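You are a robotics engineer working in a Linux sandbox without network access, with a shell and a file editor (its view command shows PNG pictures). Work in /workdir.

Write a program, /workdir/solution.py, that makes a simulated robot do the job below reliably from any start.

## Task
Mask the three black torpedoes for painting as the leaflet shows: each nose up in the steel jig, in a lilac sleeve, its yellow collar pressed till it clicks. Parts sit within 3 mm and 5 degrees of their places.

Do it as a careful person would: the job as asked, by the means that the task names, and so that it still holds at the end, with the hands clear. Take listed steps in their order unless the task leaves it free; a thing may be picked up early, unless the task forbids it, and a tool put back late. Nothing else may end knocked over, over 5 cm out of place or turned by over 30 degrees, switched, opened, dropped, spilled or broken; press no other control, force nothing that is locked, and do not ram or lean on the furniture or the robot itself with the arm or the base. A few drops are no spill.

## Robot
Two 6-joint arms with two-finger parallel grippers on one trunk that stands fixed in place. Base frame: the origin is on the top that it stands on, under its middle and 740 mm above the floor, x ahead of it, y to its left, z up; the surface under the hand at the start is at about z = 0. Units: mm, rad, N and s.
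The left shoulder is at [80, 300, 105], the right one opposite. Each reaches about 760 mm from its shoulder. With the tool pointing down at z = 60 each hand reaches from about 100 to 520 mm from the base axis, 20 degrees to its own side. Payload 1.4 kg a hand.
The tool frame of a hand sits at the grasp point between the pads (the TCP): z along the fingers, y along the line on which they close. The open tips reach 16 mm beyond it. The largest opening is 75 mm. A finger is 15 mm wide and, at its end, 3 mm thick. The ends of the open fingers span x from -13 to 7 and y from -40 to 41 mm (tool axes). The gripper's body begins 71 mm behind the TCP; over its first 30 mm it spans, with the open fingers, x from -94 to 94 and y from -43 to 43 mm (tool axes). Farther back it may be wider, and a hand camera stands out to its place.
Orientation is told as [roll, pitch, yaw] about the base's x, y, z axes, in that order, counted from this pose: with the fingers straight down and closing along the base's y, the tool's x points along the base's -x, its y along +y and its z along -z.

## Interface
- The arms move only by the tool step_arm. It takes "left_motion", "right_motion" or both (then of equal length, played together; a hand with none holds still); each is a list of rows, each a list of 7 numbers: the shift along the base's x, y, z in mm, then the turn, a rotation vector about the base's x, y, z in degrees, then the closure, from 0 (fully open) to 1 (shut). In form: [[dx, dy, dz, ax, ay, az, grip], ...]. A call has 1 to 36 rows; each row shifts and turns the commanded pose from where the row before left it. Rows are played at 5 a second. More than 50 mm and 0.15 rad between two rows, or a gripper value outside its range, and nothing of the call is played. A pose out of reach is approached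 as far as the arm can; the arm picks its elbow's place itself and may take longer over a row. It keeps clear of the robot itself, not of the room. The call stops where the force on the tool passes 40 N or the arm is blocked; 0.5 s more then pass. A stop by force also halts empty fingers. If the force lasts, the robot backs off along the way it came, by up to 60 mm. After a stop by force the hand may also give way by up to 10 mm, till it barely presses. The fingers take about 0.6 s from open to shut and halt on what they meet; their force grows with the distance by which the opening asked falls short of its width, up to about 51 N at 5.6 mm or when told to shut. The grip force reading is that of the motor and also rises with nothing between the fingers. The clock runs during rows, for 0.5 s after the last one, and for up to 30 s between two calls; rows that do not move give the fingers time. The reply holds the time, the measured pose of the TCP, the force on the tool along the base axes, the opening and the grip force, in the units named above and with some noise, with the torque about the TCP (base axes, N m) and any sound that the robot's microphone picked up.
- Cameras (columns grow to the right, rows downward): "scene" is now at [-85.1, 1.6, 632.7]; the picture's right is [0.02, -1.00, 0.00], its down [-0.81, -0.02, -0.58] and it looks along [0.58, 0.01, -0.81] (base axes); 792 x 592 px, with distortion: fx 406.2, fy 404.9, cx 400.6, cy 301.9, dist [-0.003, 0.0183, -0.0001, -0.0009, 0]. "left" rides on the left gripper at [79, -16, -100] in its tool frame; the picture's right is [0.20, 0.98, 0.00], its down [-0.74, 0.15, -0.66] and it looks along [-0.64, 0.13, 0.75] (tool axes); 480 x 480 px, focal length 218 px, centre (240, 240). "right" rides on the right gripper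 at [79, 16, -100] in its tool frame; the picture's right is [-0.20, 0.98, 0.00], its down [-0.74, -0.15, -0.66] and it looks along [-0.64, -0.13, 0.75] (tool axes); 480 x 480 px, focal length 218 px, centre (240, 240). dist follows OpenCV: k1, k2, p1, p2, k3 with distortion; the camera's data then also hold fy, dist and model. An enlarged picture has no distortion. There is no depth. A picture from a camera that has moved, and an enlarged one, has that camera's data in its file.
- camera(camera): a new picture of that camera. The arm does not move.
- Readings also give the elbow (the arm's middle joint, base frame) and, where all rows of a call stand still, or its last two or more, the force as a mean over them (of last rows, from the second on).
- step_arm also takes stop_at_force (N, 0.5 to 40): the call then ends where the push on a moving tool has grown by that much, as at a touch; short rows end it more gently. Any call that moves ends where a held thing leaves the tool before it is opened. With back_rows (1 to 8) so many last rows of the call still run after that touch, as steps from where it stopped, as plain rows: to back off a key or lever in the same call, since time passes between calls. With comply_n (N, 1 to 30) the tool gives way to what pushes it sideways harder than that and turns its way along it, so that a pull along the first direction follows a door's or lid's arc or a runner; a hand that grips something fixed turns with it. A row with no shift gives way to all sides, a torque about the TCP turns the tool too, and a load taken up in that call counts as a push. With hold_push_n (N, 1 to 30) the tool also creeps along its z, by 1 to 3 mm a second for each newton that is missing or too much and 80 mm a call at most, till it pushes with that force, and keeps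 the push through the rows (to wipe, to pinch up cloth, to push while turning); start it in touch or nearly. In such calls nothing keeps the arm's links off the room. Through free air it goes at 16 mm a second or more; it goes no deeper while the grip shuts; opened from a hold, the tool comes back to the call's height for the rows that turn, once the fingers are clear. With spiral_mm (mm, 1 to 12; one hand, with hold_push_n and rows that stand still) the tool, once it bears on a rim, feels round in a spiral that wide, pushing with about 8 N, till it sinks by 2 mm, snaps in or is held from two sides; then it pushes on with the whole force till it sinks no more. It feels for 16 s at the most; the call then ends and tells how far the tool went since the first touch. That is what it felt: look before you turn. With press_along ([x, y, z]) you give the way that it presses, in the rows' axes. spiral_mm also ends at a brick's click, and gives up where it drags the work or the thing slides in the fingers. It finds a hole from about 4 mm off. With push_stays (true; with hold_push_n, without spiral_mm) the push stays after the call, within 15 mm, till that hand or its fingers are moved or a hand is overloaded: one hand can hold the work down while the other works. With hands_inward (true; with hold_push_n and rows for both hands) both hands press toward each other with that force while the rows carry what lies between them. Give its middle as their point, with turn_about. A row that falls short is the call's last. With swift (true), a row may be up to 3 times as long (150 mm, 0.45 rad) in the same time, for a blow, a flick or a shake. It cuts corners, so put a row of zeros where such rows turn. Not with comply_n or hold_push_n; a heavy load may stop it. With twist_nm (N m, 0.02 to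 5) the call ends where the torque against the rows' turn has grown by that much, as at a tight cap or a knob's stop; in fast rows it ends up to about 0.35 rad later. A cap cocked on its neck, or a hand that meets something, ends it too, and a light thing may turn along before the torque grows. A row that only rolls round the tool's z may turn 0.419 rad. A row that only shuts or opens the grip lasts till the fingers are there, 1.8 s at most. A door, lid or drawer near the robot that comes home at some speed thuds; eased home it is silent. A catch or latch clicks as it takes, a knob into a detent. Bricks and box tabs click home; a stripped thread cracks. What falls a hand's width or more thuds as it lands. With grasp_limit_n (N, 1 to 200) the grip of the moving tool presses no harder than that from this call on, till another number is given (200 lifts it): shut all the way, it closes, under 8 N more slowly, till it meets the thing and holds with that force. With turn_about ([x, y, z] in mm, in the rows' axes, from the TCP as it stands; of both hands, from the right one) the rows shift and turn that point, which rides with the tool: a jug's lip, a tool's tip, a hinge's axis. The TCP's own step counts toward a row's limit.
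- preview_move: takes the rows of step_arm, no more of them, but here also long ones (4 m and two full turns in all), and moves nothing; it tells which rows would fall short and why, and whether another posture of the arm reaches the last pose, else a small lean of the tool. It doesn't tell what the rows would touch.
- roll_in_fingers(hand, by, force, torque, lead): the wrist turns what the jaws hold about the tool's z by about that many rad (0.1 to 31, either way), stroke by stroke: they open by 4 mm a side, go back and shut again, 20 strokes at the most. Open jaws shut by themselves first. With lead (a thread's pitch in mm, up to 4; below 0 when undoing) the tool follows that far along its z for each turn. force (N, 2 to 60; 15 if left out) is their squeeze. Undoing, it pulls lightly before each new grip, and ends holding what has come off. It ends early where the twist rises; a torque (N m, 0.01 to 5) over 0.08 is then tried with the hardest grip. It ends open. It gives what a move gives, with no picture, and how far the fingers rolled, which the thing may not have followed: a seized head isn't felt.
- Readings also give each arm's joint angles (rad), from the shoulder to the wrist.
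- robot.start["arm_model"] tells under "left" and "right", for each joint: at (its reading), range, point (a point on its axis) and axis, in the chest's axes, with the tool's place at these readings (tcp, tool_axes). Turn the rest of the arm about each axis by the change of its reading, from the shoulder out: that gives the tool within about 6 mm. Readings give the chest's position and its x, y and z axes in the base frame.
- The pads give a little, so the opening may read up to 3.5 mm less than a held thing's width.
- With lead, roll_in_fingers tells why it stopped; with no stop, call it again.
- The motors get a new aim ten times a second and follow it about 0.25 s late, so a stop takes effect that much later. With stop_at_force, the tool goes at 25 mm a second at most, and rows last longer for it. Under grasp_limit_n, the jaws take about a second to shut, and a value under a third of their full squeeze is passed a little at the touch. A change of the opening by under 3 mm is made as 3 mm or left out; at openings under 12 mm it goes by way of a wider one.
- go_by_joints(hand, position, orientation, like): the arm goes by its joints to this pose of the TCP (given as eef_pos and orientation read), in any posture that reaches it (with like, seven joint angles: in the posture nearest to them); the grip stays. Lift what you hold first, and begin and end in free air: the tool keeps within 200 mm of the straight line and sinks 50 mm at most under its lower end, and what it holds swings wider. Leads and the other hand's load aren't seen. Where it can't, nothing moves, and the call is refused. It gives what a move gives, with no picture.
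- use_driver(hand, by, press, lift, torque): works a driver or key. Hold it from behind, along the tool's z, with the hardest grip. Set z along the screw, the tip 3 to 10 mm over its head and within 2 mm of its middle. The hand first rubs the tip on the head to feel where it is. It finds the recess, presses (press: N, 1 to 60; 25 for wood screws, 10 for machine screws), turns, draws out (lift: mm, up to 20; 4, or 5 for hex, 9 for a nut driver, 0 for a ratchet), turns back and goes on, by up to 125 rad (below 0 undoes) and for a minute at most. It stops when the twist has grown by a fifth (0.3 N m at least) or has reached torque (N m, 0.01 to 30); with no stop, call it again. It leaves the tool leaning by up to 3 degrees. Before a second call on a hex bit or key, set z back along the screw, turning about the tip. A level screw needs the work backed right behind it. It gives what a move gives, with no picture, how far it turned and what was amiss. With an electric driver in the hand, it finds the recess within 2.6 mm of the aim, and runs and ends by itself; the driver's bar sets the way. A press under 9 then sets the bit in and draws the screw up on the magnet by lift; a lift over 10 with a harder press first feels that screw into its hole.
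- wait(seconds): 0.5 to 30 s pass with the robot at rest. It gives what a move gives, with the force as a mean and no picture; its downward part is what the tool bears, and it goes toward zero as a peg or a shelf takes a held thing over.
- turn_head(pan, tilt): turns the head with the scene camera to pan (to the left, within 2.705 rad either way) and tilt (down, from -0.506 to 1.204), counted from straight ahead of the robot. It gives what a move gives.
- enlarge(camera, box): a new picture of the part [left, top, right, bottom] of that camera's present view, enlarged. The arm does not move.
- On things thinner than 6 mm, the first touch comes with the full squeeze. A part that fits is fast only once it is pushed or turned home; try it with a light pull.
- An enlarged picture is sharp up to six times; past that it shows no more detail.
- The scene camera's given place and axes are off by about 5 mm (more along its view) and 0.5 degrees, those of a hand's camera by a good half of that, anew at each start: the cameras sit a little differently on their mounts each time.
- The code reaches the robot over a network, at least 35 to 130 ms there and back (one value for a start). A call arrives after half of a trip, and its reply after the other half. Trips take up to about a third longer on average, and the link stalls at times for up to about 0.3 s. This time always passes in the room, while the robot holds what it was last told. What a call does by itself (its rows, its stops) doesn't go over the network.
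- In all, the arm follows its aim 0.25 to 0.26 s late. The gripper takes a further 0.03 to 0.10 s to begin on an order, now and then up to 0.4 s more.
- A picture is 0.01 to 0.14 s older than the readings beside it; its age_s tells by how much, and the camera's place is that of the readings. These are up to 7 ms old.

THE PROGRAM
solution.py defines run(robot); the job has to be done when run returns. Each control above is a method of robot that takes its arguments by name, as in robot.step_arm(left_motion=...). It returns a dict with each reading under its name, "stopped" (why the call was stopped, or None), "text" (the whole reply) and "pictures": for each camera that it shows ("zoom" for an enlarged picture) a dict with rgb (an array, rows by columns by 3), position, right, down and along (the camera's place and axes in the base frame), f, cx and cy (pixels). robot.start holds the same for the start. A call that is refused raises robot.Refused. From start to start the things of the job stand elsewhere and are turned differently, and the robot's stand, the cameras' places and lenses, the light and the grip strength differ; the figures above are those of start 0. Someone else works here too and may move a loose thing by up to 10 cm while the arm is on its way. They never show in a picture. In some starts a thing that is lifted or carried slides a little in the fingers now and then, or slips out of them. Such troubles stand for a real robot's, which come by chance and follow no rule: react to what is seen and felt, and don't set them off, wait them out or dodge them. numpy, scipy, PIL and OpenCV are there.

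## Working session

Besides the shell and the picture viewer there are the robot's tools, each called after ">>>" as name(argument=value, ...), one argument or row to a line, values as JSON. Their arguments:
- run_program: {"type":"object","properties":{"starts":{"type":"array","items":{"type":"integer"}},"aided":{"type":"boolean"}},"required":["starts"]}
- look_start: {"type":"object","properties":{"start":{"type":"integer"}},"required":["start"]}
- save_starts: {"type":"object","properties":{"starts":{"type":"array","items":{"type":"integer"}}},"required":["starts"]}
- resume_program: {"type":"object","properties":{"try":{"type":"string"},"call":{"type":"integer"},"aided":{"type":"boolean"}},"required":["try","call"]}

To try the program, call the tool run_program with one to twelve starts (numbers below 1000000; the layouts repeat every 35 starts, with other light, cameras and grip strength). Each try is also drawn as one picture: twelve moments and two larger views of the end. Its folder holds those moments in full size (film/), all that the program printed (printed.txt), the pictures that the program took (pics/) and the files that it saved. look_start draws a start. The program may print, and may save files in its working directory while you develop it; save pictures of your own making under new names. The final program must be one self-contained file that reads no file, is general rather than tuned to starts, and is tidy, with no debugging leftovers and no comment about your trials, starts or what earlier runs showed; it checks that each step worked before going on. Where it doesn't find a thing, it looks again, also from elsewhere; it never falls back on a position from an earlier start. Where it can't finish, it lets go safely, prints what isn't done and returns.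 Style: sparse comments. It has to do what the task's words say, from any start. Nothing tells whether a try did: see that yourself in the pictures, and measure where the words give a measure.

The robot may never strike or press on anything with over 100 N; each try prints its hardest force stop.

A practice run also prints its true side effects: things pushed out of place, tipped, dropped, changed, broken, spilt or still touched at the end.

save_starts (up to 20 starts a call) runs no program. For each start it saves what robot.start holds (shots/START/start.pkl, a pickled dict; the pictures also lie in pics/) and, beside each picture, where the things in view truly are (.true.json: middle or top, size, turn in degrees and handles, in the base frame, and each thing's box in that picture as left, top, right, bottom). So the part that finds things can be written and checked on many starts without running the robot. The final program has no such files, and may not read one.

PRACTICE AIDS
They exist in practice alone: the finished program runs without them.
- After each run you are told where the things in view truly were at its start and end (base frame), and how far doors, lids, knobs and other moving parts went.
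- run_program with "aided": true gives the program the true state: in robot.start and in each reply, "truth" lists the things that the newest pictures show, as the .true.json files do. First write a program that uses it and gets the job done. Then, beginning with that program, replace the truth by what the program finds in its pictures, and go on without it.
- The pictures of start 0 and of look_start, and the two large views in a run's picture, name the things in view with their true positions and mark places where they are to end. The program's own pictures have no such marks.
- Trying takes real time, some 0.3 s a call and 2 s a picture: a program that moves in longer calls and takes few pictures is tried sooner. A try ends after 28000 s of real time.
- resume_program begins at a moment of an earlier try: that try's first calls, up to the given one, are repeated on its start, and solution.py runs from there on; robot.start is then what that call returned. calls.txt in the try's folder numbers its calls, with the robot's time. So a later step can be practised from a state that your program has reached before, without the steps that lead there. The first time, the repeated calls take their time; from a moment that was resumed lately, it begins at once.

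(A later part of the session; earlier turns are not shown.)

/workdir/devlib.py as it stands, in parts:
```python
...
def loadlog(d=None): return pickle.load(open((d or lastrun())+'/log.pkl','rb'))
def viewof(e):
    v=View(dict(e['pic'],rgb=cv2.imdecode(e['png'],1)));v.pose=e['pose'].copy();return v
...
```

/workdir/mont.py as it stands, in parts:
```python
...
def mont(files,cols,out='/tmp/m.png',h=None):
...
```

```bash
cd /workdir && cat src/e_arm.py src/f_paths.py
```

```text
# ---------------------------------------------------------------- arms

class Arm:
    """One arm, steered by where its fingers truly are rather than by where they are read."""

    OPENING = 75.0
    # How far a joint trails its command through friction.
    LAG = np.array([0.006, 0.014, 0.016, 0.015, 0.010, 0.010])
    STIFFNESS = np.array([80, 80, 80, 10, 10, 10]) * 1000.0
    # The errors of the readings (joint zeros, sag per N m, shift): usual value and likely spread.
    USUAL = np.r_[[0] * 6, np.array([0.03, 0.03, 0.7, 0.7]) * DEG, 0, 0, 0]
    LIKELY = np.r_[np.array([0.6, 0.4, 0.4, 3, 3, 3, 0.05, 0.05, 0.4, 0.5]) * DEG, 15, 15, 6]

    def __init__(self, robot, side):
        self.robot, self.side = robot, side
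        self.chain = Chain(robot.start["arm_model"][side], np.array(robot.start["chest position"]))
        self.take_in(robot.start)
        self.aim, self.closure = self.reading, 0.0
        self.clicks, self.dropped = 0, False
        self.bracket = inv(self.reading) @ View(robot.start["pictures"][side]).pose
        self.mount = self.bracket
        self.lens = robot.start["pictures"][side]
        self.errors, self.sightings = self.USUAL.copy(), []
        self.local = np.eye(4)
        self.lag = np.array([-self.LAG, self.LAG])

    def take_in(self, reply):
        axes = Rotation.from_euler("xyz", reply[self.side + "_orientation"]).as_matrix() @ DOWN
        self.reading = pose_of(reply[self.side + "_eef_pos"], axes)
        self.force = np.array(reply[self.side + "_ft_force"])
        self.gap = reply[self.side + "_finger_gap"]

    @property
    def q(self):
        return self.chain.inverse(self.reading)

    @property
    def pose(self):
        return self.local @ self.modelled(self.q, self.errors)

    @property
    def tip(self):
        return carry(self.pose, FINGERTIP)

    def bend(self, q, errors):
        return errors[:6] + np.r_[0, errors[6:10], 0] * self.chain.weight(q)

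    def modelled(self, q, errors):
        return shifted(self.chain.forward(q + self.bend(q, errors)), errors[10:])

    def joints_for(self, pose):
        q = self.chain.inverse(shifted(inv(self.local) @ pose, -self.errors[10:]))
        return q - self.bend(q - self.bend(q, self.errors), self.errors)

    def learn(self, pose, spread):
        """Refits the arm's errors with one more sighting of the tool's true pose."""
        loose = spread_of(1.0, 0.3)
        weight = inv(np.linalg.cholesky(spread @ spread.T + loose @ loose.T))
        self.sightings.append((self.q, pose, weight))
        qs, poses, weights = map(np.array, zip(*self.sightings))

        def misfit(errors):
            off = weights @ difference(self.modelled(qs, errors), poses)[..., None]
            return np.r_[off.ravel(), (errors - self.USUAL) / self.LIKELY]

        self.errors = least_squares(misfit, self.errors, x_scale=self.LIKELY, loss="soft_l1",
                                    f_scale=2).x
        self.local = pose @ inv(self.modelled(self.q, self.errors))

    def look(self, points=None):
        """A picture from the hand's camera, enlarged around the points if there are any."""
        lens = View(self.lens)
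        lens.pose = self.pose @ self.mount
        view = View(snap(self.robot, self.side, lens, points))
        self.reading = view.pose @ inv(self.bracket)
        view.pose = self.pose @ self.mount
        return view

    def play(self, aims, **options):
        """Sends commanded poses as rows."""
        aims = [pose for a, b in zip([self.aim, *aims], aims) for pose in between(a, b, 40)]
        for first in range(0, len(aims), 36):
            batch = np.array([self.aim, *aims[first:first + 36]])
            rows = difference(batch[1:], batch[:-1]) / [1, 1, 1, DEG, DEG, DEG]
            rows = [row + [self.closure] for row in rows.tolist()]
            reply = self.robot.step_arm(**{self.side + "_motion": rows}, **options)
            self.take_in(reply)
            self.aim = batch[-1]
            self.clicks += bool(re.search(r"heard:.*(snap|click)", reply["text"]))
            if reply["stopped"]:
                self.aim = self.reading
                self.dropped |= "left the tool" in reply["stopped"]
                raise Trouble(f"the {self.side} arm stopped: {reply['stopped']}")

    def grip(self, gap, newtons=200):
        self.closure = float(1 - gap / self.OPENING)
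        self.play([self.aim] * 3, grasp_limit_n=newtons)

    def relax(self):
        self.play(between(self.aim, self.reading, 12))

    def thrust(self, force, point):
        """How far the joints have to be commanded beyond their place to push with a force."""
        q = self.q
        return force @ self.chain.jacobian(q + self.bend(q, self.errors), point)[:3] / self.STIFFNESS

    def push(self, goal, force, point):
        thrust = self.thrust(force, point)
        aim = self.chain.forward(self.joints_for(goal) + thrust + np.clip(thrust, *self.lag))
        self.play([*between(self.aim, aim, 6), aim])

    def follow(self, qs, rest=1, thrust=0.0):
        """Moves through joint angles, a set a row, leading each joint by the lag that it will have."""
        if self.chain.room(np.array(qs)).min() < -0.22:
            raise Trouble(f"the {self.side} arm does not reach there")
        lead, aims = self.chain.inverse(self.aim) - self.q - thrust, []
        for q, step in zip(qs, np.diff([self.q, *qs], axis=0)):
            lead = np.clip(lead + 8 * step, *self.lag)
            aims.append(self.chain.forward(q + lead + thrust))
        self.play(aims + aims[-1:] * rest)

    def slide(self, goal, step=6.0, thrust=0.0):
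        self.follow(self.joints_for(between(self.pose, goal, step)), thrust=thrust)

    def settle(self, goal, focus=None, within=(0.6, 1.5, 0.8), tries=6):
        """Works off the rest of the way, till the focus is within (sideways, height, degrees)."""
        focus = goal[:3, 3] if focus is None else focus
        scale = 1 / np.array([within[0], within[0], within[1], *[within[2] * DEG] * 2, 3 * DEG])
        target, stuck = self.joints_for(goal), np.zeros(6)
        for _ in range(tries):
            q = self.q
            effect = scale[:, None] * self.chain.jacobian(q + self.bend(q, self.errors), focus)
            wanted = effect @ (target - q)
            if norm(wanted) < 1.2:
                return True
            step = least_slip_step(effect, wanted)
            lead = np.where(step > 0, self.lag[1], self.lag[0])
            lead = np.where(step == 0, 0.5 * (self.chain.inverse(self.aim) - q + self.lag.mean(0)), lead)
            stuck = np.where(stuck * step > 0, stuck, 0)
            self.play([self.chain.forward(q + step + lead + stuck)] * 2)
            gone = (self.q - q) * np.sign(step)
            moved = gone > 0.0012
            for j in np.flatnonzero(moved):
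                seen = q[j] + step[j] + lead[j] + stuck[j] - self.q[j]
                self.lag[int(step[j] > 0), j] += 0.4 * np.clip(seen - lead[j], -0.008, 0.008)
            stuck = np.where(moved, 0, stuck + np.sign(step) * 0.2 * self.LAG)
        return False


def least_slip_step(effect, wanted):
    """The joint step for a small correction; a joint that starts to move does so with a jerk."""
    jerk = norm(effect, axis=0) * [0.0015, 0.0025, 0.0025, 0.001, 0.001, 0.0015]
    best, best_cost = None, np.inf
    for used in itertools.product((True, False), repeat=6):
        if any(used):
            step = np.linalg.lstsq(effect * used, wanted, rcond=None)[0] * used
            cost = np.sum((effect @ step - wanted) ** 2) + np.sum((jerk * used) ** 2)
            if cost < best_cost:
                best, best_cost = step, cost
    return best


# ---------------------------------------------------------------- paths

# Balls (x, z, radius) that cover a finger, in the tool's frame.
FINGER_BALLS = np.array([(4, 12, 3), (-3, 12, 3), (3, 3, 4), (-11, 3, 4), (2, -10, 5), (-20, -10, 5),
                         (0, -24, 7), (-32, -24, 7), (-2, -39, 10), (-25, -40, 10), (-48, -41, 9),
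                         (-6, -55, 13), (-35, -56, 13), (-62, -57, 11), (-85, -62, 11)], float)


def hand_balls(arm, gap):
    """Balls (x, y, z, radius) that cover the hand, in the tool's frame."""
    balls = [(x, side * (gap / 2 + r), z, r) for x, z, r in FINGER_BALLS for side in (1, -1)]
    balls += [(x, y, -81, 20) for x in (-15, -44, -75) for y in (-28, 0, 28)]
    balls += [(-44, 0, -115, 36), (-44, 0, -160, 38)]
    return balls + [(x, arm.bracket[1, 3], -109, r) for x, r in ((86, 20), (55, 10), (35, 10), (10, 12))]


def part_balls(part):
    heights = np.arange(6, part.kind.length, 12)[:, None]
    return [(*centre, part.kind.radius + 1) for centre in carry(part.pose, heights * Z)]


def arm_balls(arm, qs, hand):
    """Centres and radii of balls over the whole arm; the first six cover its base and upper arm."""
    links, p = arm.chain.links(qs), arm.chain.points
    groups = [(links[0], [(*p[0] - 30 * Z, 55), (*p[1], 55)]),
              (links[1], [(*c, 42) for c in np.linspace(p[1], p[2], 5)[1:]]),
              (links[2], [(*c, 42) for c in np.linspace(p[2] + 60 * Z, p[3], 5)]),
              (links[3], [(*p[4] + 60 * Z, 40)]),
              (arm.local @ arm.modelled(qs, arm.errors), hand)]
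    centres = [np.array(balls)[:, :3] @ motion[:, :3, :3].transpose(0, 2, 1) + motion[:, None, :3, 3]
               for motion, balls in groups]
    return np.hstack(centres), np.concatenate([np.array(balls)[:, 3] for _, balls in groups])


class Space:
    """The free room around one arm. The fingertips and what they hold may touch down on ground."""

    def __init__(self, arm, other, obstacles, gap, held, ground):
        hand, load = hand_balls(arm, gap), part_balls(held) if held else []
        self.arm, self.hand, self.ground = arm, hand + load, ground
        self.tips = np.array([False] * 6 + [ball[2] > -15 for ball in hand] + [True] * len(load))
        self.boxes, self.rods = obstacles
        self.other = arm_balls(other, other.q[None], hand_balls(other, other.gap)[::3])

    def clearance(self, qs):
        centres, radii = arm_balls(self.arm, qs, self.hand)
        moving, gaps = centres[:, 6:], []
        for pose, half in self.boxes:
            gap = norm(np.maximum(abs(carry(inv(pose), moving)) - half, 0), axis=-1)
            gaps.append(np.where(self.tips & (pose[2, 3] + half[2] < self.ground + 5), np.inf, gap))
        for (a, b), radius in self.rods:
            share = np.clip((moving - a) @ (b - a) / np.sum((b - a) ** 2), 0, 1)
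            gaps.append(norm(moving - a - share[..., None] * (b - a), axis=-1) - radius)
        gaps.append((norm(moving[:, :, None] - self.other[0], axis=-1) - self.other[1]).min(-1) - 20)
        own = norm(centres[:, 12:, None] - centres[:, None, :6], axis=-1) - radii[:6] - radii[12:, None]
        return np.minimum((np.min(gaps, 0) - radii[6:]).min(1), own.min((1, 2)) - 5)

    def cost_of(self, poses):
        """How awkward the straight way through some poses is; infinite where it cannot be gone."""
        way = np.vstack([poses[:1]] + [between(a, b, 15) for a, b in zip(poses, poses[1:])])
        qs = self.arm.joints_for(way)
        room = self.arm.chain.room(qs).min()
        if room < 0.06 or abs(np.diff(qs, axis=0)).max(initial=0) > 0.3:
            return np.inf
        free = self.clearance(qs).min()
        if free < 3:
            return np.inf
        return (max(0, 25 - free) / 7) ** 2 + (max(0, 0.25 - room) / 0.12) ** 2 + np.max(qs[:, 4] ** 2)

    def leg(self, a, b):
        """Evenly spaced joint angles from a to b, their spacing in mm and their clearances."""
        length = norm((b - a) * [480, 420, 450, 260, 190, 140])
        qs = np.linspace(a, b, 2 + int(length / 18))
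        return qs, length / (len(qs) - 1), self.clearance(qs)

    def detours(self, q):
        """Joint angles with the hand higher up or farther in."""
        pose = self.arm.local @ self.arm.modelled(q, self.arm.errors)
        outward = turn(q[0] * Z) @ X
        found = [q]
        for up, back in itertools.product((0, 45, 100, 170, 240), (0, 90, -70)):
            tilts = turn(np.outer(np.arange(0, 50, 10) * DEG, np.cross(outward, Z)))
            qs = self.arm.joints_for(pose_of(pose[:3, 3] + up * Z - back * outward, tilts @ pose[:3, :3]))
            found += list(qs[self.arm.chain.room(qs) > 0.1][:1]) if up or back else []
        return found

    def route(self, goal):
        """Rows of joint angles that lead to a pose, slower where things are near."""
        first, last = self.detours(self.arm.q), self.detours(self.arm.joints_for(goal))
        least = min(6.0, self.clearance(np.array([first[0], last[0]])).min() - 1.5)

        def cost(a, b):
            _, spacing, free = self.leg(a, b)
            if free.min() < least:
                return np.inf
            return spacing * np.sum(1 + (np.maximum(0, 40 - free[1:]) / 9) ** 2)

        out, home = [cost(first[0], q) for q in first], [cost(q, last[0]) for q in last]
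        best, corners = np.inf, None
        for i, k in sorted(np.ndindex(len(first), len(last)), key=lambda ik: out[ik[0]] + home[ik[1]]):
            if out[i] + home[k] + 300 * norm((first[i] - last[k])[:3]) < best:
                total = out[i] + home[k] + cost(first[i], last[k])
                if total < best:
                    best, corners = total, [first[0], first[i], last[k], last[0]]
        if corners is None:
            raise Trouble(f"no free way for the {self.arm.side} arm")
        rows = []
        for a, b in zip(corners, corners[1:]):
            qs, spacing, free = self.leg(a, b)
            pace = np.clip(0.6 * np.minimum(free[1:], free[:-1]), 8, 40)
            pace[[0, -1]] = np.minimum(pace[[0, -1]], 14)
            times = np.r_[0, np.cumsum(spacing / pace)]
            ticks = np.linspace(0, times[-1], 1 + int(np.ceil(times[-1])))[1:]
            rows += [a + (b - a) * share for share in np.interp(ticks, times, np.linspace(0, 1, len(qs)))]
        return rows or last[:1]
```

```bash
cd /workdir && cat src/g_hand.py
```

```text
# ---------------------------------------------------------------- hands at the bench

Plan = namedtuple("Plan", "cost hand part hold at standoff lift")
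# The card sleeve and the soft collar have to stay round in the grip.
SQUEEZE = {"torpedo": 35, "sleeve": 6, "collar": 2}
HOVER = {"torpedo": 32, "sleeve": 22, "collar": 20}
# Ways to hold a part: the tool's angle to its axis, the TCP's place along and behind it, a cost.
STANDING = {"torpedo": [(45, 110, 0, 0), (50, 105, 0, 0.2), (56, 96, 0, 1.5), (62, 90, 0, 3)],
            "sleeve": [(45, 78, 0, 0), (52, 78, 0, 0.3), (35, 82, 0, 0.5), (60, 78, 0, 1.5),
                       (20, 86, 0, 3)],
            "collar": [(24, 19.5, 3, 0), (30, 19.3, 4, 0.7), (15, 19.5, 1, 1), (36, 18.8, 5, 1.5),
                       (44, 18, 6.5, 3), (0, 19.5, -2, 3), (-20, 18.3, -6, 4)]}
LYING = {"torpedo": [(70, 88, 11.5, 0), (64, 89, 11.5, 0.5), (64, 112, 11.5, 3), (85, 84, 11.5, 4),
                     (70, 64, 11.5, 4)],
         "sleeve": [(70, 62, 9.5, 0), (64, 62, 9.5, 0.5), (66, 86, 9.5, 1.5), (66, 40, 9.5, 3),
                    (85, 50, 9.5, 4)],
         "collar": [(70, 9, 8, 0), (64, 10, 8, 0.5), (85, 6, 8, 4)]}
# The cost of having to put a part down and take it anew.
REGRASP = 40


def retreat_from(pose, kind):
    """The pose from which the hand comes in to a standing part, and to which it leaves."""
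    ahead = unit(np.cross(pose[:3, 1], Z))
    return shifted(pose, 48 * Z - 8 * ahead if kind is COLLAR else 25 * Z - 42 * ahead)


class Hand(Arm):
    """An arm that finds its way by what its camera sees of the bench."""

    def __init__(self, robot, side, bench):
        super().__init__(robot, side)
        self.bench, self.other = bench, None
        self.held, self.way_out = None, None
        self.risen = self.calibrated = False

    def space(self, gap, without=(), held=None, ground=-np.inf):
        return Space(self, self.other, self.bench.obstacles(without), gap, held, ground)

    def travel(self, goal):
        self.follow(self.space(self.gap, held=self.held).route(goal), rest=2)

    def stance(self, outward, radius, height, tilt):
        heading = np.sign(self.chain.base[1]) * outward * DEG
        return pose_of(self.chain.base * [1, 1, 0] + turn(heading * Z) @ [radius, 0, height],
                       tool_axes(heading, tilt * DEG))

    def park(self):
        goal, self.local = self.stance(20, 225, 330, 52), np.eye(4)
        if norm(difference(goal, self.pose)[:3]) > 30:
            self.travel(goal)

    def rise(self):
        """Straight up out of whatever the hand starts among; the wrist has to tilt for that."""
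        start = self.pose
        outward = turn(self.q[0] * Z) @ X
        self.risen = True
        top = pose_of([*start[:2, 3], 320], turn(50 * DEG * np.cross(outward, Z)) @ start[:3, :3])
        way = between(start, top, 4)
        self.follow(self.joints_for(np.array([*way[:7], *way[8:-1:5], top])), rest=0)

    def withdraw(self):
        """Gets out from among the parts, with open fingers unless they hold one."""
        way_out, self.way_out = self.way_out, None
        self.relax()
        if self.held and (self.dropped or self.gap < 1.2 * self.held.kind.radius):
            self.held = None
        if not self.held and self.closure > 0.55:
            self.grip(40)
        if way_out is not None:
            self.slide(way_out, 8)

    def find_fingers(self):
        """Measures where the camera truly sits on the hand."""
        view = self.look(carry(self.pose, box((-40, 10), (-60, 60), (-30, 22))))
        found = fit(view, fingers(self.gap), self.pose, spread_of(4, 0.3), view.place)
        if found.match < 0.45:
            raise Trouble(f"the {self.side} camera does not show the fingers")
        self.mount = inv(found.pose) @ view.pose

    def sight_jig(self):
        """Measures the hand's true pose against the jig; False if it should show and does not."""
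        view = self.look()
        spread = spread_of(3, 1) if self.sightings else spread_of(10, 4)
        found = fit(view, self.bench.jig_shape, self.bench.jig, spread, view.place)
        found = fit(view, self.bench.jig_shape, found.pose, spread_of(3, 1), self.pose[:3, 3])
        if found.match > 0.5 and found.seen > 0.14:
            self.learn(self.bench.jig @ inv(found.pose) @ self.pose, found.spread)
        return found.match > 0.5 or found.seen < 0.2

    def calibrate(self):
        jig = self.bench.jig[:3, 3]
        ahead = heading_of(jig - self.chain.base)
        spots = [(70, 265, 0, 38), (30, 190, 15, 42), (70, 150, -15, 30), (120, 265, 0, 38),
                 (80, 230, 20, 42), (80, 230, -20, 42), (160, 265, 0, 38), (130, 200, 0, 35)]
        for back, z, aside, tilt in spots:
            heading = ahead + aside * DEG
            goal = pose_of(jig + turn(heading * Z) @ [-back, 0, z - jig[2]],
                           tool_axes(heading, tilt * DEG))
            if len(self.sightings) < 3 and self.space(self.gap).cost_of([goal]) < 3:
                self.travel(goal)
                self.sight_jig()
        if not self.sightings:
            raise Trouble(f"the {self.side} camera does not show the jig")
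        self.calibrated = True

    def anchor(self, part, shape, needed=True):
        """Corrects the hand's pose by where its camera sees a part of known pose."""
        low, high = max(shape[0].spans[0][0], 0), min(shape[0].spans[-1][1], part.kind.length)
        view = self.look(around(carry(part.pose, [low * Z, high * Z]), part.kind.radius + 14))
        found = fit(view, shape, part.pose, spread_of([3, 3, 2], 0.4), self.pose[:3, 3])
        if found.match > 0.55:
            self.local = part.pose @ inv(found.pose) @ self.local
        elif needed:
            raise Trouble(f"the {part.kind.name} is not where it was")

    def examine(self, plan):
        """A fallen part may lie on something: a close look tells its height and slope."""
        part = plan.part
        self.grip(self.OPENING)
        self.travel(plan.standoff)
        view = self.look(around(part.ends, 40))
        found = fit(view, part.shape, part.pose, spread_of(7, [3, 4, 0], part.pose[:3, :3]), part.middle)
        found = fit(view, part.shape, found.pose, spread_of(3, [2, 3, 0], part.pose[:3, :3]), part.middle)
        if found.match < 0.55:
            raise Trouble(f"the {part.kind.name} is not where it was")
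        part.pose = pose_of(found.pose[:3, 3], lying_axes(found.pose[:3, 2]))

    def plan_placing(self, kind, index, hold):
        """The cost and the heading of the best way to put a part on, held in that way."""
        seat, mouth = self.bench.seat(kind, index)
        space = self.space(2 * kind.radius + 18, without=self.bench.stacks[index].values())
        ahead = heading_of(seat[:3, 3] - self.chain.base)
        sight = heading_of(seat[:3, 3] - self.bench.lens.place)
        options = []
        for heading in ahead + np.arange(-36, 37, 12) * DEG:
            home = seat @ pose_of(axes=turn((heading - heading_of(seat[:3, 0])) * Z)) @ hold
            way = [shifted(home, (mouth + HOVER[kind.name]) * Z), home, retreat_from(home, kind)]
            blind = max(0, 32 - abs(heading - sight) / DEG) / 10
            options.append((space.cost_of(way) + blind ** 2, heading))
        return min(options)

    def best_socket(self, kind, hold):
        """Cost and index; the farthest comes first, so that the hand need not reach over it later."""
        order = sorted(self.bench.lacking(kind),
                       key=lambda k: -norm(self.bench.socket(k)[:3, 3] - self.chain.base))
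        return min((self.plan_placing(kind, k, hold)[0] + 5 * rank, k) for rank, k in enumerate(order))

    def grasps(self, part, way):
        """The cost, the hold and the tool's pose of each grasp of a part in one way."""
        tilt, height, back, cost = way
        hold = pose_of([-back, 0, height], tool_axes(0, tilt * DEG))
        if part.upright:
            ahead = heading_of(part.middle - self.chain.base) - heading_of(part.pose[:3, 0])
            return [(cost + aside ** 2 / 2, hold, part.pose @ pose_of(axes=turn((ahead + aside) * Z)) @ hold)
                    for aside in np.arange(-120, 121, 15) * DEG]
        reverse = end_for_end(part.kind) @ hold
        return [(cost, hold, part.pose @ hold),
                (cost, reverse if part.kind is TORPEDO else hold, part.pose @ reverse)]

    def plans(self, parts):
        """The ways to take one of the parts to a socket."""
        placings = {}
        for part in parts:
            kind = part.kind
            space = self.space(2 * kind.radius + 22, without=[part], ground=part.ground)
            for way in (STANDING if part.upright else LYING)[kind.name]:
                for cost, hold, at in self.grasps(part, way):
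                    standoff = retreat_from(at, kind) if part.upright else shifted(at, 50 * Z)
                    lift = shifted(at, (68 if kind is TORPEDO else 40) * Z)
                    cost += space.cost_of([standoff, at, lift])
                    if cost < np.inf:
                        key = hold.tobytes()
                        if key not in placings:
                            placings[key] = min(self.best_socket(kind, hold)[0], REGRASP)
                        yield Plan(cost + placings[key], self, part, hold, at, standoff, lift)

    def pick(self, plan):
        part, at = plan.part, plan.at
        width = 2 * part.kind.radius
        self.grip(width + 22)
        self.travel(plan.standoff)
        self.anchor(part, part.shape)
        self.slide(plan.standoff)
        self.way_out = plan.standoff
        low = part.kind is COLLAR or not part.upright
        near = shifted(at, 6 * Z) if low else at
        self.slide(near, 7)
        self.anchor(part, part.shape)
        if low:
            self.settle(near, within=(1, 2, 1), tries=2)
            self.slide(at, 2)
        self.settle(at, within=(0.9, 0.8 if low else 2, 1), tries=4)
        self.grip(0, SQUEEZE[part.kind.name])
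        if not 0.65 * width < self.gap < width + 2:
            raise Trouble(f"the {part.kind.name} is not between the fingers")
        self.held, self.dropped = Part(part.kind, inv(self.pose) @ at @ inv(plan.hold)), False
        self.held.pose[1, 3] -= carry(self.held.pose, plan.hold[2, 3] * Z)[1]
        self.bench.loose.remove(part)
        self.way_out = plan.lift
        self.slide(plan.lift, 6)
        self.way_out = None

    def ways_down(self):
        """For each way to rest the held part on the board before the jig, its cost and the tool's way."""
        kind, ways = self.held.kind, {}
        space = self.space(44, held=self.held, ground=BOARD_Z)
        spots = carry(self.bench.jig, box((-150, -100), range(-300, 301, 60), [2]))
        for spot, pitch in itertools.product(spots[abs(spots[:, 1]) < 200], (0, 90, 70)):
            found = []
            for heading in np.arange(0, 360, 30) * DEG if pitch or kind is not TORPEDO else []:
                axes = turn(heading * Z) @ turn(pitch * DEG * Y)
                foot = spot - axes[:, 2] * [1, 1, 0] * kind.length / 2 - kind.radius * axes[2, 0] * Z
                at = pose_of(foot, axes) @ inv(self.held.pose)
                way = [shifted(at, 45 * Z), at, shifted(at, 50 * Z) if pitch else retreat_from(at, kind)]
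                cost = space.cost_of(way) + {0: 0, 90: 5, 70: 30}[pitch]
                if cost < np.inf:
                    found.append((Part(kind, pose_of(foot, axes)), (cost, way)))
            ways.update(sorted(found, key=lambda item: item[1][0])[:None if pitch else 1])
        return ways

    def put_down(self):
        """Sets the held part down, if possible so that it can be taken well again."""
        ways = self.ways_down()
        if not ways:
            raise Trouble(f"there is no room to put the {self.held.kind.name} down")
        again = dict.fromkeys(ways, 2 * REGRASP)
        for hand in (self, self.other) if self.bench.lacking(self.held.kind) else ():
            for plan in hand.plans(ways):
                again[plan.part] = min(again[plan.part], plan.cost)
        above, at, away = ways[min(ways, key=lambda part: ways[part][0] + again[part])][1]
        self.travel(above)
        self.way_out = above
        self.slide(shifted(at, 8 * Z))
        self.slide(at, 2)
        self.held, self.way_out = None, away
        self.withdraw()

    def measure_held(self, afresh):
        """Finds the part in the fingers, by the hand's camera and then the scene camera."""
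        kind, tool = self.held.kind, self.pose
        top = kind.length + 1 if kind is COLLAR else inv(self.held.pose)[2, 3] - 18
        # Close over its socket, a torpedo's tail cannot be told from the dark bore.
        shape = section(squeezed(kind, self.gap), 10 if kind is TORPEDO and not afresh else -1, top)
        ends = around(carry(tool @ self.held.pose, [0 * Z, top * Z]), kind.radius + 18)
        spreads = ([size * spread_of([3, 0.5, 3], [0.7, 3, 0.7], tool[:3, :3]) for size in (1, 2.5)]
                   if afresh else [spread_of(0.4, 0.2)])
        view = self.look(ends)
        fits = [fit(view, shape, self.pose @ self.held.pose, spread, tool[:3, 3]) for spread in spreads]
        near = fits[-1] if fits[-1].match > fits[0].match + 0.04 else fits[0]
        if near.match < 0.4:
            raise Trouble(f"the {kind.name} does not show in the fingers")
        far = fit(self.bench.look(ends), shape, near.pose, near.spread, tool[:3, 3], 0.2)
        self.held.pose = inv(self.pose) @ (far if far.match > 0.4 else near).pose
```

```bash
cd /workdir && cat src/h_fitting.py src/i_job.py; cat dev.py x_drop.py devlib.py rep.sh
```

```text
# ---------------------------------------------------------------- fitting a part

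class Fitting:
    """Brings the part in a hand home. Heights are those of its foot over its seat."""

    def __init__(self, hand, index):
        self.hand, self.kind = hand, hand.held.kind
        self.stack = hand.bench.stacks[index]
        self.seat, self.mouth = hand.bench.seat(self.kind, index)
        self.hover = self.mouth + HOVER[self.kind.name]
        _, self.heading = hand.plan_placing(self.kind, index, inv(hand.held.pose))

    @property
    def foot(self):
        return (self.hand.pose @ self.hand.held.pose)[:3, 3]

    @property
    def offset(self):
        return carry(inv(self.seat), self.foot)

    def tool_at(self, height, aside=(0, 0)):
        held = self.hand.held.pose
        axes = tool_axes(self.heading, np.arccos(-held[2, 2]))
        axes = turn_between(axes @ held[:3, 2], self.seat[:3, 2]) @ axes
        return pose_of(carry(self.seat, [*aside, height]) - axes @ held[:3, 3], axes)

    def locate(self, afresh):
        if self.kind is not TORPEDO:
            bare = 140 if self.kind is COLLAR else 110
            self.hand.anchor(self.stack["torpedo"], section(TORPEDO.shape, bare, 200), afresh)
        elif not self.hand.sight_jig() and afresh:
            raise Trouble("the jig is not where it was")
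        self.hand.measure_held(afresh)

    def lower(self, height, step):
        self.hand.slide(self.tool_at(height), step)

    def centre(self, height, within, tries):
        self.hand.settle(self.tool_at(height), self.foot, (within, 2, 1), tries)

    def feel_for_the_bore(self):
        """Circles the tail on the socket's rim under a light push."""
        thrust = self.hand.thrust(-3 * Z, self.foot)
        for radius in (1.5, 3, 4.5):
            if self.offset[2] > self.mouth - 4:
                circle = [self.tool_at(self.mouth - 2, point[:2]) for point in lathe([(0, radius)])[::6]]
                self.hand.follow(self.hand.joints_for(np.array(circle)), thrust=thrust)

    def enter(self):
        """Starts the part into its socket or over the nose."""
        for _ in range(3):
            self.locate(afresh=True)
            self.hand.way_out = self.tool_at(self.hover)
            self.lower(self.mouth + 7, 5)
            self.locate(afresh=False)
            self.centre(self.mouth + 4, 0.5 if self.kind is TORPEDO else 1.2, 3)
            self.lower(self.mouth - (7 if self.kind is TORPEDO else 16), 2.5)
            if self.kind is TORPEDO:
                self.feel_for_the_bore()
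            if self.offset[2] < self.mouth - (4 if self.kind is TORPEDO else 10):
                return
            self.lower(self.hover, 5)
        raise Trouble(f"the {self.kind.name} does not go on")

    def complete(self):
        hand = self.hand
        hand.travel(self.tool_at(self.hover))
        self.enter()
        self.lower(12, 6)
        self.lower(3, 2.5)
        if self.offset[2] > 12:
            raise Trouble(f"the {self.kind.name} sticks short of its place")
        hand.held, hand.way_out = None, retreat_from(hand.pose, self.kind)
        self.stack[self.kind.name] = Part(self.kind, self.seat)
        hand.withdraw()


def plan_press(hand, index):
    """The cost of the best way to press a collar, and the tool's axes in it."""
    options = []
    reach = norm(hand.bench.socket(index)[:3, 3] - hand.chain.base)
    for tilt in (24, 18, 30, 36, 44, 52):
        axes = tool_axes(0, tilt * DEG)
        cost, heading = hand.plan_placing(COLLAR, index, pose_of(COLLAR.length * Z - axes @ FINGERTIP, axes))
        options.append((cost + abs(tilt - 24) / 8 + reach / 150, tool_axes(heading, tilt * DEG)))
    return min(options, key=lambda option: option[0])


def press(hand, index, axes, most):
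    """Pushes on the collar's top, a fingertip on each side of the nose, ever harder till it clicks.

    Under a light push, it then draws the torpedo plumb in its socket's play.
    """
    torpedo, clicks = hand.bench.stacks[index]["torpedo"], hand.clicks
    top = carry(torpedo.pose, (COLLAR_SEAT + COLLAR.length) * Z)

    def tool_at(tip):
        return pose_of(tip - axes @ FINGERTIP, axes)

    hand.travel(tool_at(top + 40 * Z))
    hand.grip(17)
    hand.way_out = tool_at(top + 45 * Z)
    hand.slide(tool_at(top + 24 * Z), 5)
    hand.anchor(torpedo, section(TORPEDO.shape, 153, 200))
    hand.settle(tool_at(top + 20 * Z), top, (0.8, 3, 1), 3)
    hand.slide(tool_at(top + 2 * Z), 3)
    plumb = (hand.tip - hand.bench.sway(index))[:2]
    for newtons in range(4, most + 1, 4):
        if hand.clicks == clicks:
            hand.push(tool_at(np.r_[plumb, hand.tip[2]]), -newtons * Z, top)
    hand.slide(tool_at(np.r_[plumb, hand.tip[2]]), 1, hand.thrust(-3 * Z, top))
    hand.withdraw()


# ---------------------------------------------------------------- the job

class Job:
    STEPS, SETBACKS_IN_A_ROW = 60, 6

    def __init__(self, robot):
        self.bench = Bench(robot)
        self.setbacks = (Trouble, robot.Refused)
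        left, right = self.hands = [Hand(robot, side, self.bench) for side in ("left", "right")]
        left.other, right.other = right, left
        self.clicked, self.presses = set(), [0] * len(SOCKETS)
        self.tried, self.fittings = [], 0

    @property
    def holder(self):
        return next((hand for hand in self.hands if hand.held), None)

    def clear_hands(self):
        for hand in self.hands:
            if not hand.risen:
                hand.rise()
            elif hand.closure > 0.55 or hand.way_out is not None:
                hand.withdraw()
        for hand in self.hands:
            hand.park()

    def take_stock(self):
        self.clear_hands()
        for hand in self.hands:
            if hand.mount is hand.bracket:
                hand.find_fingers()
        if self.bench.jig is None:
            self.bench.face_the_jig()
        self.bench.survey([hand.held for hand in self.hands if hand.held])
        self.clicked -= set(self.bench.lacking(COLLAR))
        self.seek()

    def seek(self):
        """Looks for missing parts with the hands' cameras, and past the arms in other postures."""
        for outward, hand in itertools.product((-35, 65, 15), self.hands):
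            if any(self.bench.missing(kind) > 0 for kind in KINDS) and not self.holder:
                hand.other.park()
                if not hand.calibrated:
                    hand.calibrate()
                hand.travel(hand.stance(outward, 260, 235, 27))
                for camera in (self.bench, hand):
                    self.bench.search(camera, camera.look())
        for hand in self.hands:
            hand.park()

    def plan(self, parts):
        """The best plan for a hand that knows its errors; grasps that have failed come last."""
        def cost(plan):
            return plan.cost + 6 * sum(
                norm(difference(plan.at, at) * [1, 1, 1, 50, 50, 50]) < 20 for at in self.tried)

        while True:
            plan = min((plan for hand in self.hands for plan in hand.plans(parts)), key=cost, default=None)
            if plan is None:
                raise Trouble(f"no {parts[0].kind.name} is within reach")
            plan.hand.other.park()
            if plan.hand.calibrated:
                return plan
            plan.hand.calibrate()

    def fetch(self, kind):
        parts = [part for part in self.bench.loose if part.kind is kind]
        if not parts:
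            raise Trouble(f"a {kind.name} is nowhere to be seen")
        plan = self.plan(parts)
        if not plan.part.upright:
            plan.hand.examine(plan)
            plan = self.plan([plan.part])
        self.tried.append(plan.at)
        self.fittings = 0
        plan.hand.pick(plan)

    def fit_part(self, kind):
        if not self.holder:
            self.fetch(kind)
        hand = self.holder
        cost, index = hand.best_socket(kind, inv(hand.held.pose))
        self.fittings += 1
        if hand.held.kind is kind and cost < REGRASP and self.fittings <= 2:
            Fitting(hand, index).complete()
        else:
            hand.put_down()

    def press_collar(self, index):
        cost, axes, hand = min(((*plan_press(hand, index), hand) for hand in self.hands),
                               key=lambda option: option[0])
        if cost == np.inf:
            raise Trouble("the collar cannot be reached for pressing")
        if not hand.calibrated:
            hand.calibrate()
        clicks = hand.clicks
        self.presses[index] += 1
        try:
            press(hand, index, axes, 4 if index in self.clicked else 32)
        finally:
            if hand.clicks > clicks:
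                self.clicked.add(index)

    def faults(self, index):
        stack = self.bench.stacks[index]
        faults = [f"no {kind.name}" for kind in KINDS if kind.name not in stack]
        if "collar" in stack and index not in self.clicked:
            faults.append("the collar has not clicked")
        if "collar" in stack and norm(self.bench.sway(index)[:2]) > 2:
            faults.append("the torpedo leans")
        return faults

    def step(self):
        """Does the next thing; returns whether there was any left."""
        self.take_stock()
        for index, stack in enumerate(self.bench.stacks):
            if len(stack) == len(KINDS) and self.faults(index) and self.presses[index] < 4:
                self.press_collar(index)
                return True
        for kind in KINDS:
            if self.bench.lacking(kind):
                self.fit_part(kind)
                return True
        return False

    def work(self):
        setbacks = 0
        for _ in range(self.STEPS):
            try:
                if setbacks == self.SETBACKS_IN_A_ROW or not self.step():
                    return
                setbacks = 0
            except self.setbacks as setback:
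                print(setback)
                setbacks += 1

    def leave(self):
        """Sets down what is still held, clears the hands and tells what is not done."""
        try:
            self.clear_hands()
            if self.holder:
                self.holder.put_down()
                self.clear_hands()
        except self.setbacks as setback:
            print(setback)
        faults = [f"{name} socket: {', '.join(self.faults(index))}"
                  for index, name in enumerate(("right", "middle", "left")) if self.faults(index)]
        print("Not done: " + "; ".join(faults) if faults else "All three torpedoes are masked.")


def run(robot):
    job = Job(robot)
    job.work()
    job.leave()

# ---- dev hooks
import pickle,time,sys,os,traceback
np.set_printoptions(precision=1,suppress=True,linewidth=170,floatmode='fixed')
LOG=[];MOVES=[];LAST={}
DD=np.array([1,1,1,DEG,DEG,DEG])
OUT=open('dev.txt','w')
def say(*a): print('[%d %.0fs]'%(LAST['spy'].n,LAST.get('t',0)),*a,file=OUT,flush=True)
class Spy:
    def __init__(s,robot): s.r=robot;s.start=robot.start;s.Refused=robot.Refused;s.n=0;LAST['truth']=robot.start.get('truth');LAST['spy']=s
    def __getattr__(s,name):
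        def call(**kw):
            r=getattr(s.r,name)(**kw);s.n+=1
            if 'truth' in r: LAST['truth']=r['truth']
            if 'time_s' in r: LAST['t']=r['time_s'];LAST['r']=r
            if name=='step_arm':
                extra=[l for l in r['text'].split('\n') if not l.startswith(('left_','right_','time_s','chest','head pan','left joints','right joints'))]
                extra=[l for l in extra if 'mean' not in l]
                if extra or r['stopped']: say('   !!',r['stopped'],extra)
            return r
        return call
G=globals()
NAMED=['TORPEDO','SLEEVE','COLLAR','Job','Hand','Arm','Bench','Part','View','Chain','Plan','Fitting','Piece','Kind','Trouble','Refused']
Refused=KeyError
class Pk(pickle.Pickler):
    def persistent_id(s,o):
        if o is LAST['spy']: return 'spy'
        for n in NAMED:
            if o is G[n]: return n
class Upk(pickle.Unpickler):
    def persistent_load(s,n): return LAST['spy'] if n=='spy' else G[n]
def checkpoint(tag,*objs):
    os.makedirs('state',exist_ok=True)
    lens=LAST['job'].bench.lens
    if hasattr(lens,'rgb'): del lens.rgb,lens.colours
    with open('state/%d.pkl'%LAST['spy'].n,'wb') as f: Pk(f).dump((tag,LAST['job'])+objs)
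    say('CHECKPOINT',tag)
def truth(word,near):
    T=[t for t in (LAST.get('truth') or []) if word in t['name']]
    if not T: return ''
    t=min(T,key=lambda t:norm(t['centre']-near));return 'TRUE %s t%s %s'%(np.array(t['centre']).astype(int),t.get('tilt'),t['foot_top_z'][0])
_snap=snap
def snap(*a):
    p=_snap(*a);p['n']=LAST['spy'].n
    LOG.append(dict(n=p['n'],cam=a[1],png=cv2.imencode('.jpg',p['rgb'],[1,96,cv2.IMWRITE_JPEG_SAMPLING_FACTOR,cv2.IMWRITE_JPEG_SAMPLING_FACTOR_444])[1],pic={k:x for k,x in p.items() if k!='rgb'},pose=View(p).pose,fits=[],truth=LAST.get('truth'),tag=sys._getframe(2).f_code.co_name))
    return p
_vi=View.__init__
def vi(s,p,*a): _vi(s,p,*a);s.n=p.get('n')
View.__init__=vi
_fit=fit
def fit(view,shape,pose,spread,*a,**k):
    f=_fit(view,shape,pose,spread,*a,**k);who=sys._getframe(1).f_code.co_name
    for e in LOG[::-1]:
        if e['n']==view.n:
            e['pose']=view.pose.copy();e['fits'].append(dict(who=who,shape=[(p.points,)+tuple(p[1:]) for p in shape],pose0=pose.copy(),spread=spread,a=a,k=k,pose=f.pose,match=f.match,seen=f.seen));break
    if who not in('settled_fit','check_jig','inspect'): say('       fit',who,'%.2f %.2f'%(f.match,f.seen),difference(f.pose,pose)/DD)
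    return f
def hook(cls,name,after=None,before=None):
    old=getattr(cls,name)
    def new(s,*a,**k):
        if before: before(s,*a)
        t=time.process_time();r=old(s,*a,**k)
        if after: after(s,r,time.process_time()-t,*a)
        return r
    setattr(cls,name,new)
def _sv(b,r,t,*a):
    say('SURVEY %.1fs'%t,b.jig[:2,3],' '.join('%s%s%s'%(p.kind.name[0],'' if p.upright else '-lying',p.middle.round().astype(int)) for p in b.loose))
    say('   stacks',' | '.join(' '.join('%s %.1f'%(n[0],p.pose[2,3])+(str(b.sway(i)[:2]) if n[0]=='t' else '')+(' '+truth('collar',p.middle) if n[0]=='c' else '') for n,p in s.items()) for i,s in enumerate(b.stacks)))
def show(tag,f=None):
    f=f or LAST.get('fitting')
    if f is None: return
    h=f.hand
    if h.held is None: return
    P=h.pose@h.held.pose;D=inv(f.seat)@P
    say('  ',tag,D[:3,3],'mouth %.1f'%(D[2,3]-f.mouth),'lean',D[:2,2]/DEG,'F',h.force,'gap',h.gap,truth(f.kind.name,carry(P,f.kind.length/2*Z)))
hook(Bench,'survey',_sv)
hook(Job,'__init__',lambda j,*a:LAST.update(job=j))
hook(Job,'step',before=lambda j:checkpoint('step'))
def _bf(f): LAST['fitting']=f;checkpoint('fit',f);say('FIT',f.kind.name,f.seat[:3,3],'head %.0f'%(f.heading/DEG))
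hook(Fitting,'complete',before=_bf)
for _n in ('locate','lower','centre','feel_for_the_bore'): hook(Fitting,_n,lambda f,r,t,*a,_n=_n:show(_n+(' %.0f'%a[0] if a else ''),f))
hook(Arm,'push',lambda h,r,t,*a:say('   push %.0f'%norm(a[1]),carry(h.pose,FINGERTIP)-a[2],'F',h.force,'gap',h.gap,truth('collar',a[2])))
hook(Arm,'relax',lambda h,r,t,*a:show('relax'))
hook(Arm,'grip',lambda h,r,t,*a:say('   grip',a,'gap',h.gap,'N',LAST['r'][h.side+'_grip_force']))
hook(Arm,'play',lambda h,r,t,*a:MOVES.append(dict(n=LAST['spy'].n,side=h.side,qa=h.chain.inverse(h.aim),q=h.q,F=h.force,T=np.array(LAST['r'][h.side+'_ft_torque']),J=h.chain.jacobian(h.q,h.reading[:3,3]),pose=h.pose,gap=h.gap,truth=LAST.get('truth'),lag=h.lag.copy())))
hook(Arm,'follow',lambda h,r,t,*a:MOVES[-1].update(qs=np.array(a[0]),who=sys._getframe(2).f_code.co_name+'/'+sys._getframe(3).f_code.co_name))
Job.SETBACKS_IN_A_ROW=4;Job.STEPS=26
hook(Hand,'measure_held',lambda h,r,t,*a:say('       held: tcp in part',inv(h.held.pose)[:3,3],'tilt %.1f'%(np.arccos(-h.held.pose[2,2])/DEG)))
hook(Job,'plan',lambda j,p,t,*a:say('PLAN %.1fs cost %.1f'%(t,p.cost),p.hand.side,p.part.kind.name,p.part.middle,'tilt %.0f'%(np.arccos(-p.hold[2,2])/DEG),'head %.0f'%(heading_of(np.cross(p.standoff[:3,1],Z))/DEG)))
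_ti=Trouble.__init__
def ti(s,*a): _ti(s,*a);say('TROUBLE',*a)
Trouble.__init__=ti
_run=run
RESUME=None
def run(robot):
    t=time.time();spy=Spy(robot);G['Refused']=robot.Refused
    try:
        if RESUME:
            spy.n=int(os.path.basename(RESUME)[:-4]);tag,job,*o=Upk(open(RESUME,'rb')).load();LAST['job']=job
            resumed(tag,job,*o)
        else: _run(spy)
    except Exception as e: say(traceback.format_exc());print('CRASH',repr(e))
    finally:
        say('END real %.0fs cpu %.0fs'%(time.time()-t,time.process_time()));pickle.dump(LOG,open('log.pkl','wb'));pickle.dump(MOVES,open('moves.pkl','wb'))
def resumed(tag,job,*o):
    if tag=='fit': o[0].complete();o[0].hand.park()
    job.work()
_press=press
def press(h,i,axes,most):
    say('PRESS',h.side,i,most,'tilt %.0f'%(np.arccos(-axes[2,2])/DEG),'sway',h.bench.sway(i));LAST['top']=h.bench.socket(i,SOCKET_FLOOR+COLLAR_SEAT+12)[:3,3]
    try: _press(h,i,axes,most)
    finally: LAST['top']=None
def _sl(h,r,t,*a):
    if LAST.get('top') is not None: say('   slid',h.tip-LAST['top'],'F',h.force,'gap',h.gap,truth('collar',LAST['top']))
hook(Arm,'slide',_sl)
hook(Hand,'put_down',lambda h,r,t,*a:say('PUT DOWN %.1fs'%t,h.pose[:3,3]),before=lambda h:checkpoint('down',h))
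hook(Hand,'examine',lambda h,r,t,p:say('   examined',p.part.ends.ravel(),truth(p.part.kind.name,p.part.middle)),before=lambda h,p:say('   examine ',p.part.ends.ravel()))
_cg=Bench.check_guesses
def cg(c,g):
    p=_cg(c,g)
    if isinstance(c,Hand) or p.match<.85 or not p.upright: say('   guess',getattr(c,'side','scene'),p.kind.name,p.upright,p.middle,'%.2f'%p.match)
    return p
Bench.check_guesses=staticmethod(cg)
hook(Hand,'stance',lambda h,r,t,*a:a[0]!=20 and say('SEEK',h.side,a))
import random
DROP={}
_c0=Fitting.complete
def _c1(f):
    h=f.hand
    if not DROP:
        DROP['r']=random.Random(int(abs(h.bracket[0,3])*1e5));DROP.update({k.name:DROP['r'].randrange(3) for k in KINDS})
    DROP[f.kind.name]-=1
    if DROP[f.kind.name]==-1:
        rows=h.space(h.gap,held=h.held).route(f.tool_at(f.hover))
        h.follow(rows[:1+int(DROP['r'].uniform(0,.85)*len(rows))],rest=0)
        say('FORCED DROP',f.kind.name,f.foot);h.grip(40);h.held=None;h.play([h.aim]*5)
        raise Trouble('dropped on purpose')
    _c0(f)
Fitting.complete=_c1
import pickle,json,glob
exec(''.join(open(f).read() for f in sorted(glob.glob('/workdir/src/*.py'))))
from mont import mont
np.set_printoptions(precision=2,suppress=True,linewidth=170)
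def loadpic(path):
    p=json.load(open(path+'.json'));p['rgb']=cv2.imread(path+'.png')[:,:,::-1].copy();return p
def draw(view,items,gamma=0.75):
    im=(255*(view.rgb[:,:,::-1]/255).clip(0,1)**gamma).astype('u1').copy()
    for k,(shape,pose) in enumerate(items):
        P,n,c,_=outline(view,shape,pose)
        for u in view.pixel(P): cv2.circle(im,tuple(np.round(u*4).astype(int)),3,[(0,0,255),(0,255,0),(255,100,0),(0,255,255)][k%4],-1,cv2.LINE_AA,2)
    return im
DD=np.array([1,1,1,DEG,DEG,DEG])
def lastrun(n=1): return sorted(glob.glob('/workdir/runs/*'))[-n]
def loadlog(d=None): return pickle.load(open((d or lastrun())+'/log.pkl','rb'))
def viewof(e):
    v=View(dict(e['pic'],rgb=cv2.imdecode(e['png'],1)));v.pose=e['pose'].copy();return v
def shapeof(f): return [Piece(p[0].astype(float),*p[1:]) for p in f['shape']]
Refused=KeyError
class Upk(pickle.Unpickler):
    def persistent_load(s,n): return None if n=='spy' else globals()[n]
def loadstate(run,n=None):
    d=glob.glob('/workdir/runs/'+run)[0]+'/state/'
    if n is None: n=max(int(f.split('/')[-1][:-4]) for f in glob.glob(d+'*'))
    return Upk(open(d+'%d.pkl'%n,'rb')).load()[1]
#!/bin/bash
for d in /workdir/runs/$1_*; do echo "== ${d##*/} $(grep -c 'CHECKPOINT step' $d/dev.txt) steps; clicks at $(grep -A1 snap $d/dev.txt | grep -o 'push [0-9]*' | cut -c6- | tr '\n' ' ') sway $(grep stacks $d/dev.txt | tail -1 | grep -o 't 1[0-9.]*\[[^]]*\]' | cut -c7- | tr -s ' ' | tr -d '\n')"; grep -E "FORCED|TROUBLE|PUT DOWN|examine|Error|thud" $d/dev.txt | cut -c1-150; done
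```

```bash
cd /workdir && ./rep.sh 015; ls runs/015_start19 runs/015_start19/film | head -50; cat mont.py ed.py
```

```text
== 015_start14 10 steps; clicks at  sway [0.7 0.2][-0.2 -0.2][ 0.2 -0.1]
[42 51s] FORCED DROP torpedo [428.2  81.8 127.1]
[44 55s] TROUBLE dropped on purpose
[136 175s]    examine  [372.8 104.5  17.3 265.2 -24.5  16.9]
[139 184s]        fit examine 0.95 1.00 [ 2.8 -5.3 -0.9 -0.1  0.1 -1.2]
[139 184s]        fit examine 0.96 1.00 [ 0.1  0.0 -0.4 -0.1  0.1 -0.0]
[139 184s]    examined [375.8  99.2  16.1 265.3 -27.3  16.5] TRUE [312  50  17] t90 7.0
[257 364s] FORCED DROP sleeve [ 430.1 -175.1  394.0]
[258 365s]    !! None ['heard: thud']
[259 367s] TROUBLE dropped on purpose
[279 390s] TROUBLE no sleeve is within reach
[298 410s] TROUBLE no sleeve is within reach
[317 430s] TROUBLE no sleeve is within reach
== 015_start19 7 steps; clicks at  sway [-0.2 0.5][-0.3 -0.1]
[44 54s] FORCED DROP torpedo [439.7  68.3 191.3]
[45 56s]    !! None ['heard: thud']
[46 57s] TROUBLE dropped on purpose
[129 159s] TROUBLE no torpedo is within reach
[137 159s] TROUBLE no torpedo is within reach
[145 159s] TROUBLE no torpedo is within reach
[153 159s] TROUBLE no torpedo is within reach
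== 015_start20 6 steps; clicks at  sway [-0.3 0.3][-0.3 -0.2]
[130 169s] FORCED DROP torpedo [322.2 235.2 107.7]
[132 172s] TROUBLE dropped on purpose
[157 192s] TROUBLE no torpedo is within reach
[182 209s] TROUBLE no torpedo is within reach
[207 227s] TROUBLE no torpedo is within reach
== 015_start33 16 steps; clicks at 12 16 12  sway [-0.1 0.3][0.4 0.2][0.3 0.3]
[96 123s] FORCED DROP torpedo [ 397.0 -112.2  112.9]
[97 124s]    !! None ['heard: thud']
[98 126s] TROUBLE dropped on purpose
[260 349s] FORCED DROP sleeve [ 339.5 -459.2   74.1]
[262 352s] TROUBLE dropped on purpose
[405 538s] TROUBLE the collar is not where it was
[427 575s] FORCED DROP collar [ 343.5 -221.8  249.5]
[429 578s] TROUBLE dropped on purpose
== 015_start34 6 steps; clicks at  sway [-0.2 0.1][ 0.4 -0.0]
[112 147s] FORCED DROP torpedo [317.0 270.5 242.2]
[113 149s]    !! None ['heard: thud, thud']
[114 150s] TROUBLE dropped on purpose
[127 157s] TROUBLE no torpedo is within reach
[133 157s] TROUBLE no torpedo is within reach
[139 157s] TROUBLE no torpedo is within reach
runs/015_start19:
calls.txt
dev.txt
film
film.png
log.pkl
moves.pkl
pics
printed.txt
solution.py
state

runs/015_start19/film:
00_0s.png
01_14s.png
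02_28s.png
03_40s.png
04_51s.png
05_62s.png
06_83s.png
07_94s.png
08_109s.png
09_126s.png
10_153s.png
11_166s.png
import cv2,numpy as np,sys
def mont(files,cols,out='/tmp/m.png',h=None):
    ims=[cv2.imread(f) if isinstance(f,str) else f for f in files]
    if h: ims=[cv2.resize(i,(int(i.shape[1]*h/i.shape[0]),h),interpolation=cv2.INTER_AREA if h<i.shape[0] else cv2.INTER_CUBIC) for i in ims]
    H=max(i.shape[0] for i in ims);W=max(i.shape[1] for i in ims)
    rows=(len(ims)+cols-1)//cols
    M=np.zeros((rows*H,cols*W,3),np.uint8)
    for k,i in enumerate(ims):
        i=i.copy()
        if isinstance(files[k],str): cv2.putText(i,files[k].split('/')[-1][:-4],(3,14),0,0.5,(0,255,255),1)
        M[k//cols*H:k//cols*H+i.shape[0],k%cols*W:k%cols*W+i.shape[1]]=i
    cv2.imwrite(out,M)
if __name__=='__main__':
    mont(sys.argv[3:],int(sys.argv[1]),h=int(sys.argv[2]) or None)
def sub(path,old,new):
    s=open('/workdir/'+path).read()
    assert s.count(old)==1,(path,s.count(old),old[:60])
    open('/workdir/'+path,'w').write(s.replace(old,new))
def span(path,start,end,new):
    s=open('/workdir/'+path).read()
    assert s.count(start)==1,(path,s.count(start),start)
    a=s.index(start);b=s.index(end,a+1) if end else len(s)
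    open('/workdir/'+path,'w').write(s[:a]+new+s[b:])
```

```bash
cd /workdir && cat > /tmp/a.py <<'E'
import sys;sys.path.insert(0,'/workdir')
from devlib import *
ims=[]
for s in (14,19,20,34):
    L=loadlog('/workdir/runs/015_start%d'%s)
    e=[e for e in L if e['cam']=='scene' and e['tag']=='survey'][-1]
    v=viewof(e);ims.append((255*(v.rgb[:,:,::-1]/255).clip(0,1)**.8).astype('u1')[60:460,40:760])
mont(ims,2)
E
python3 /tmp/a.py
```

```text
(no output)
```

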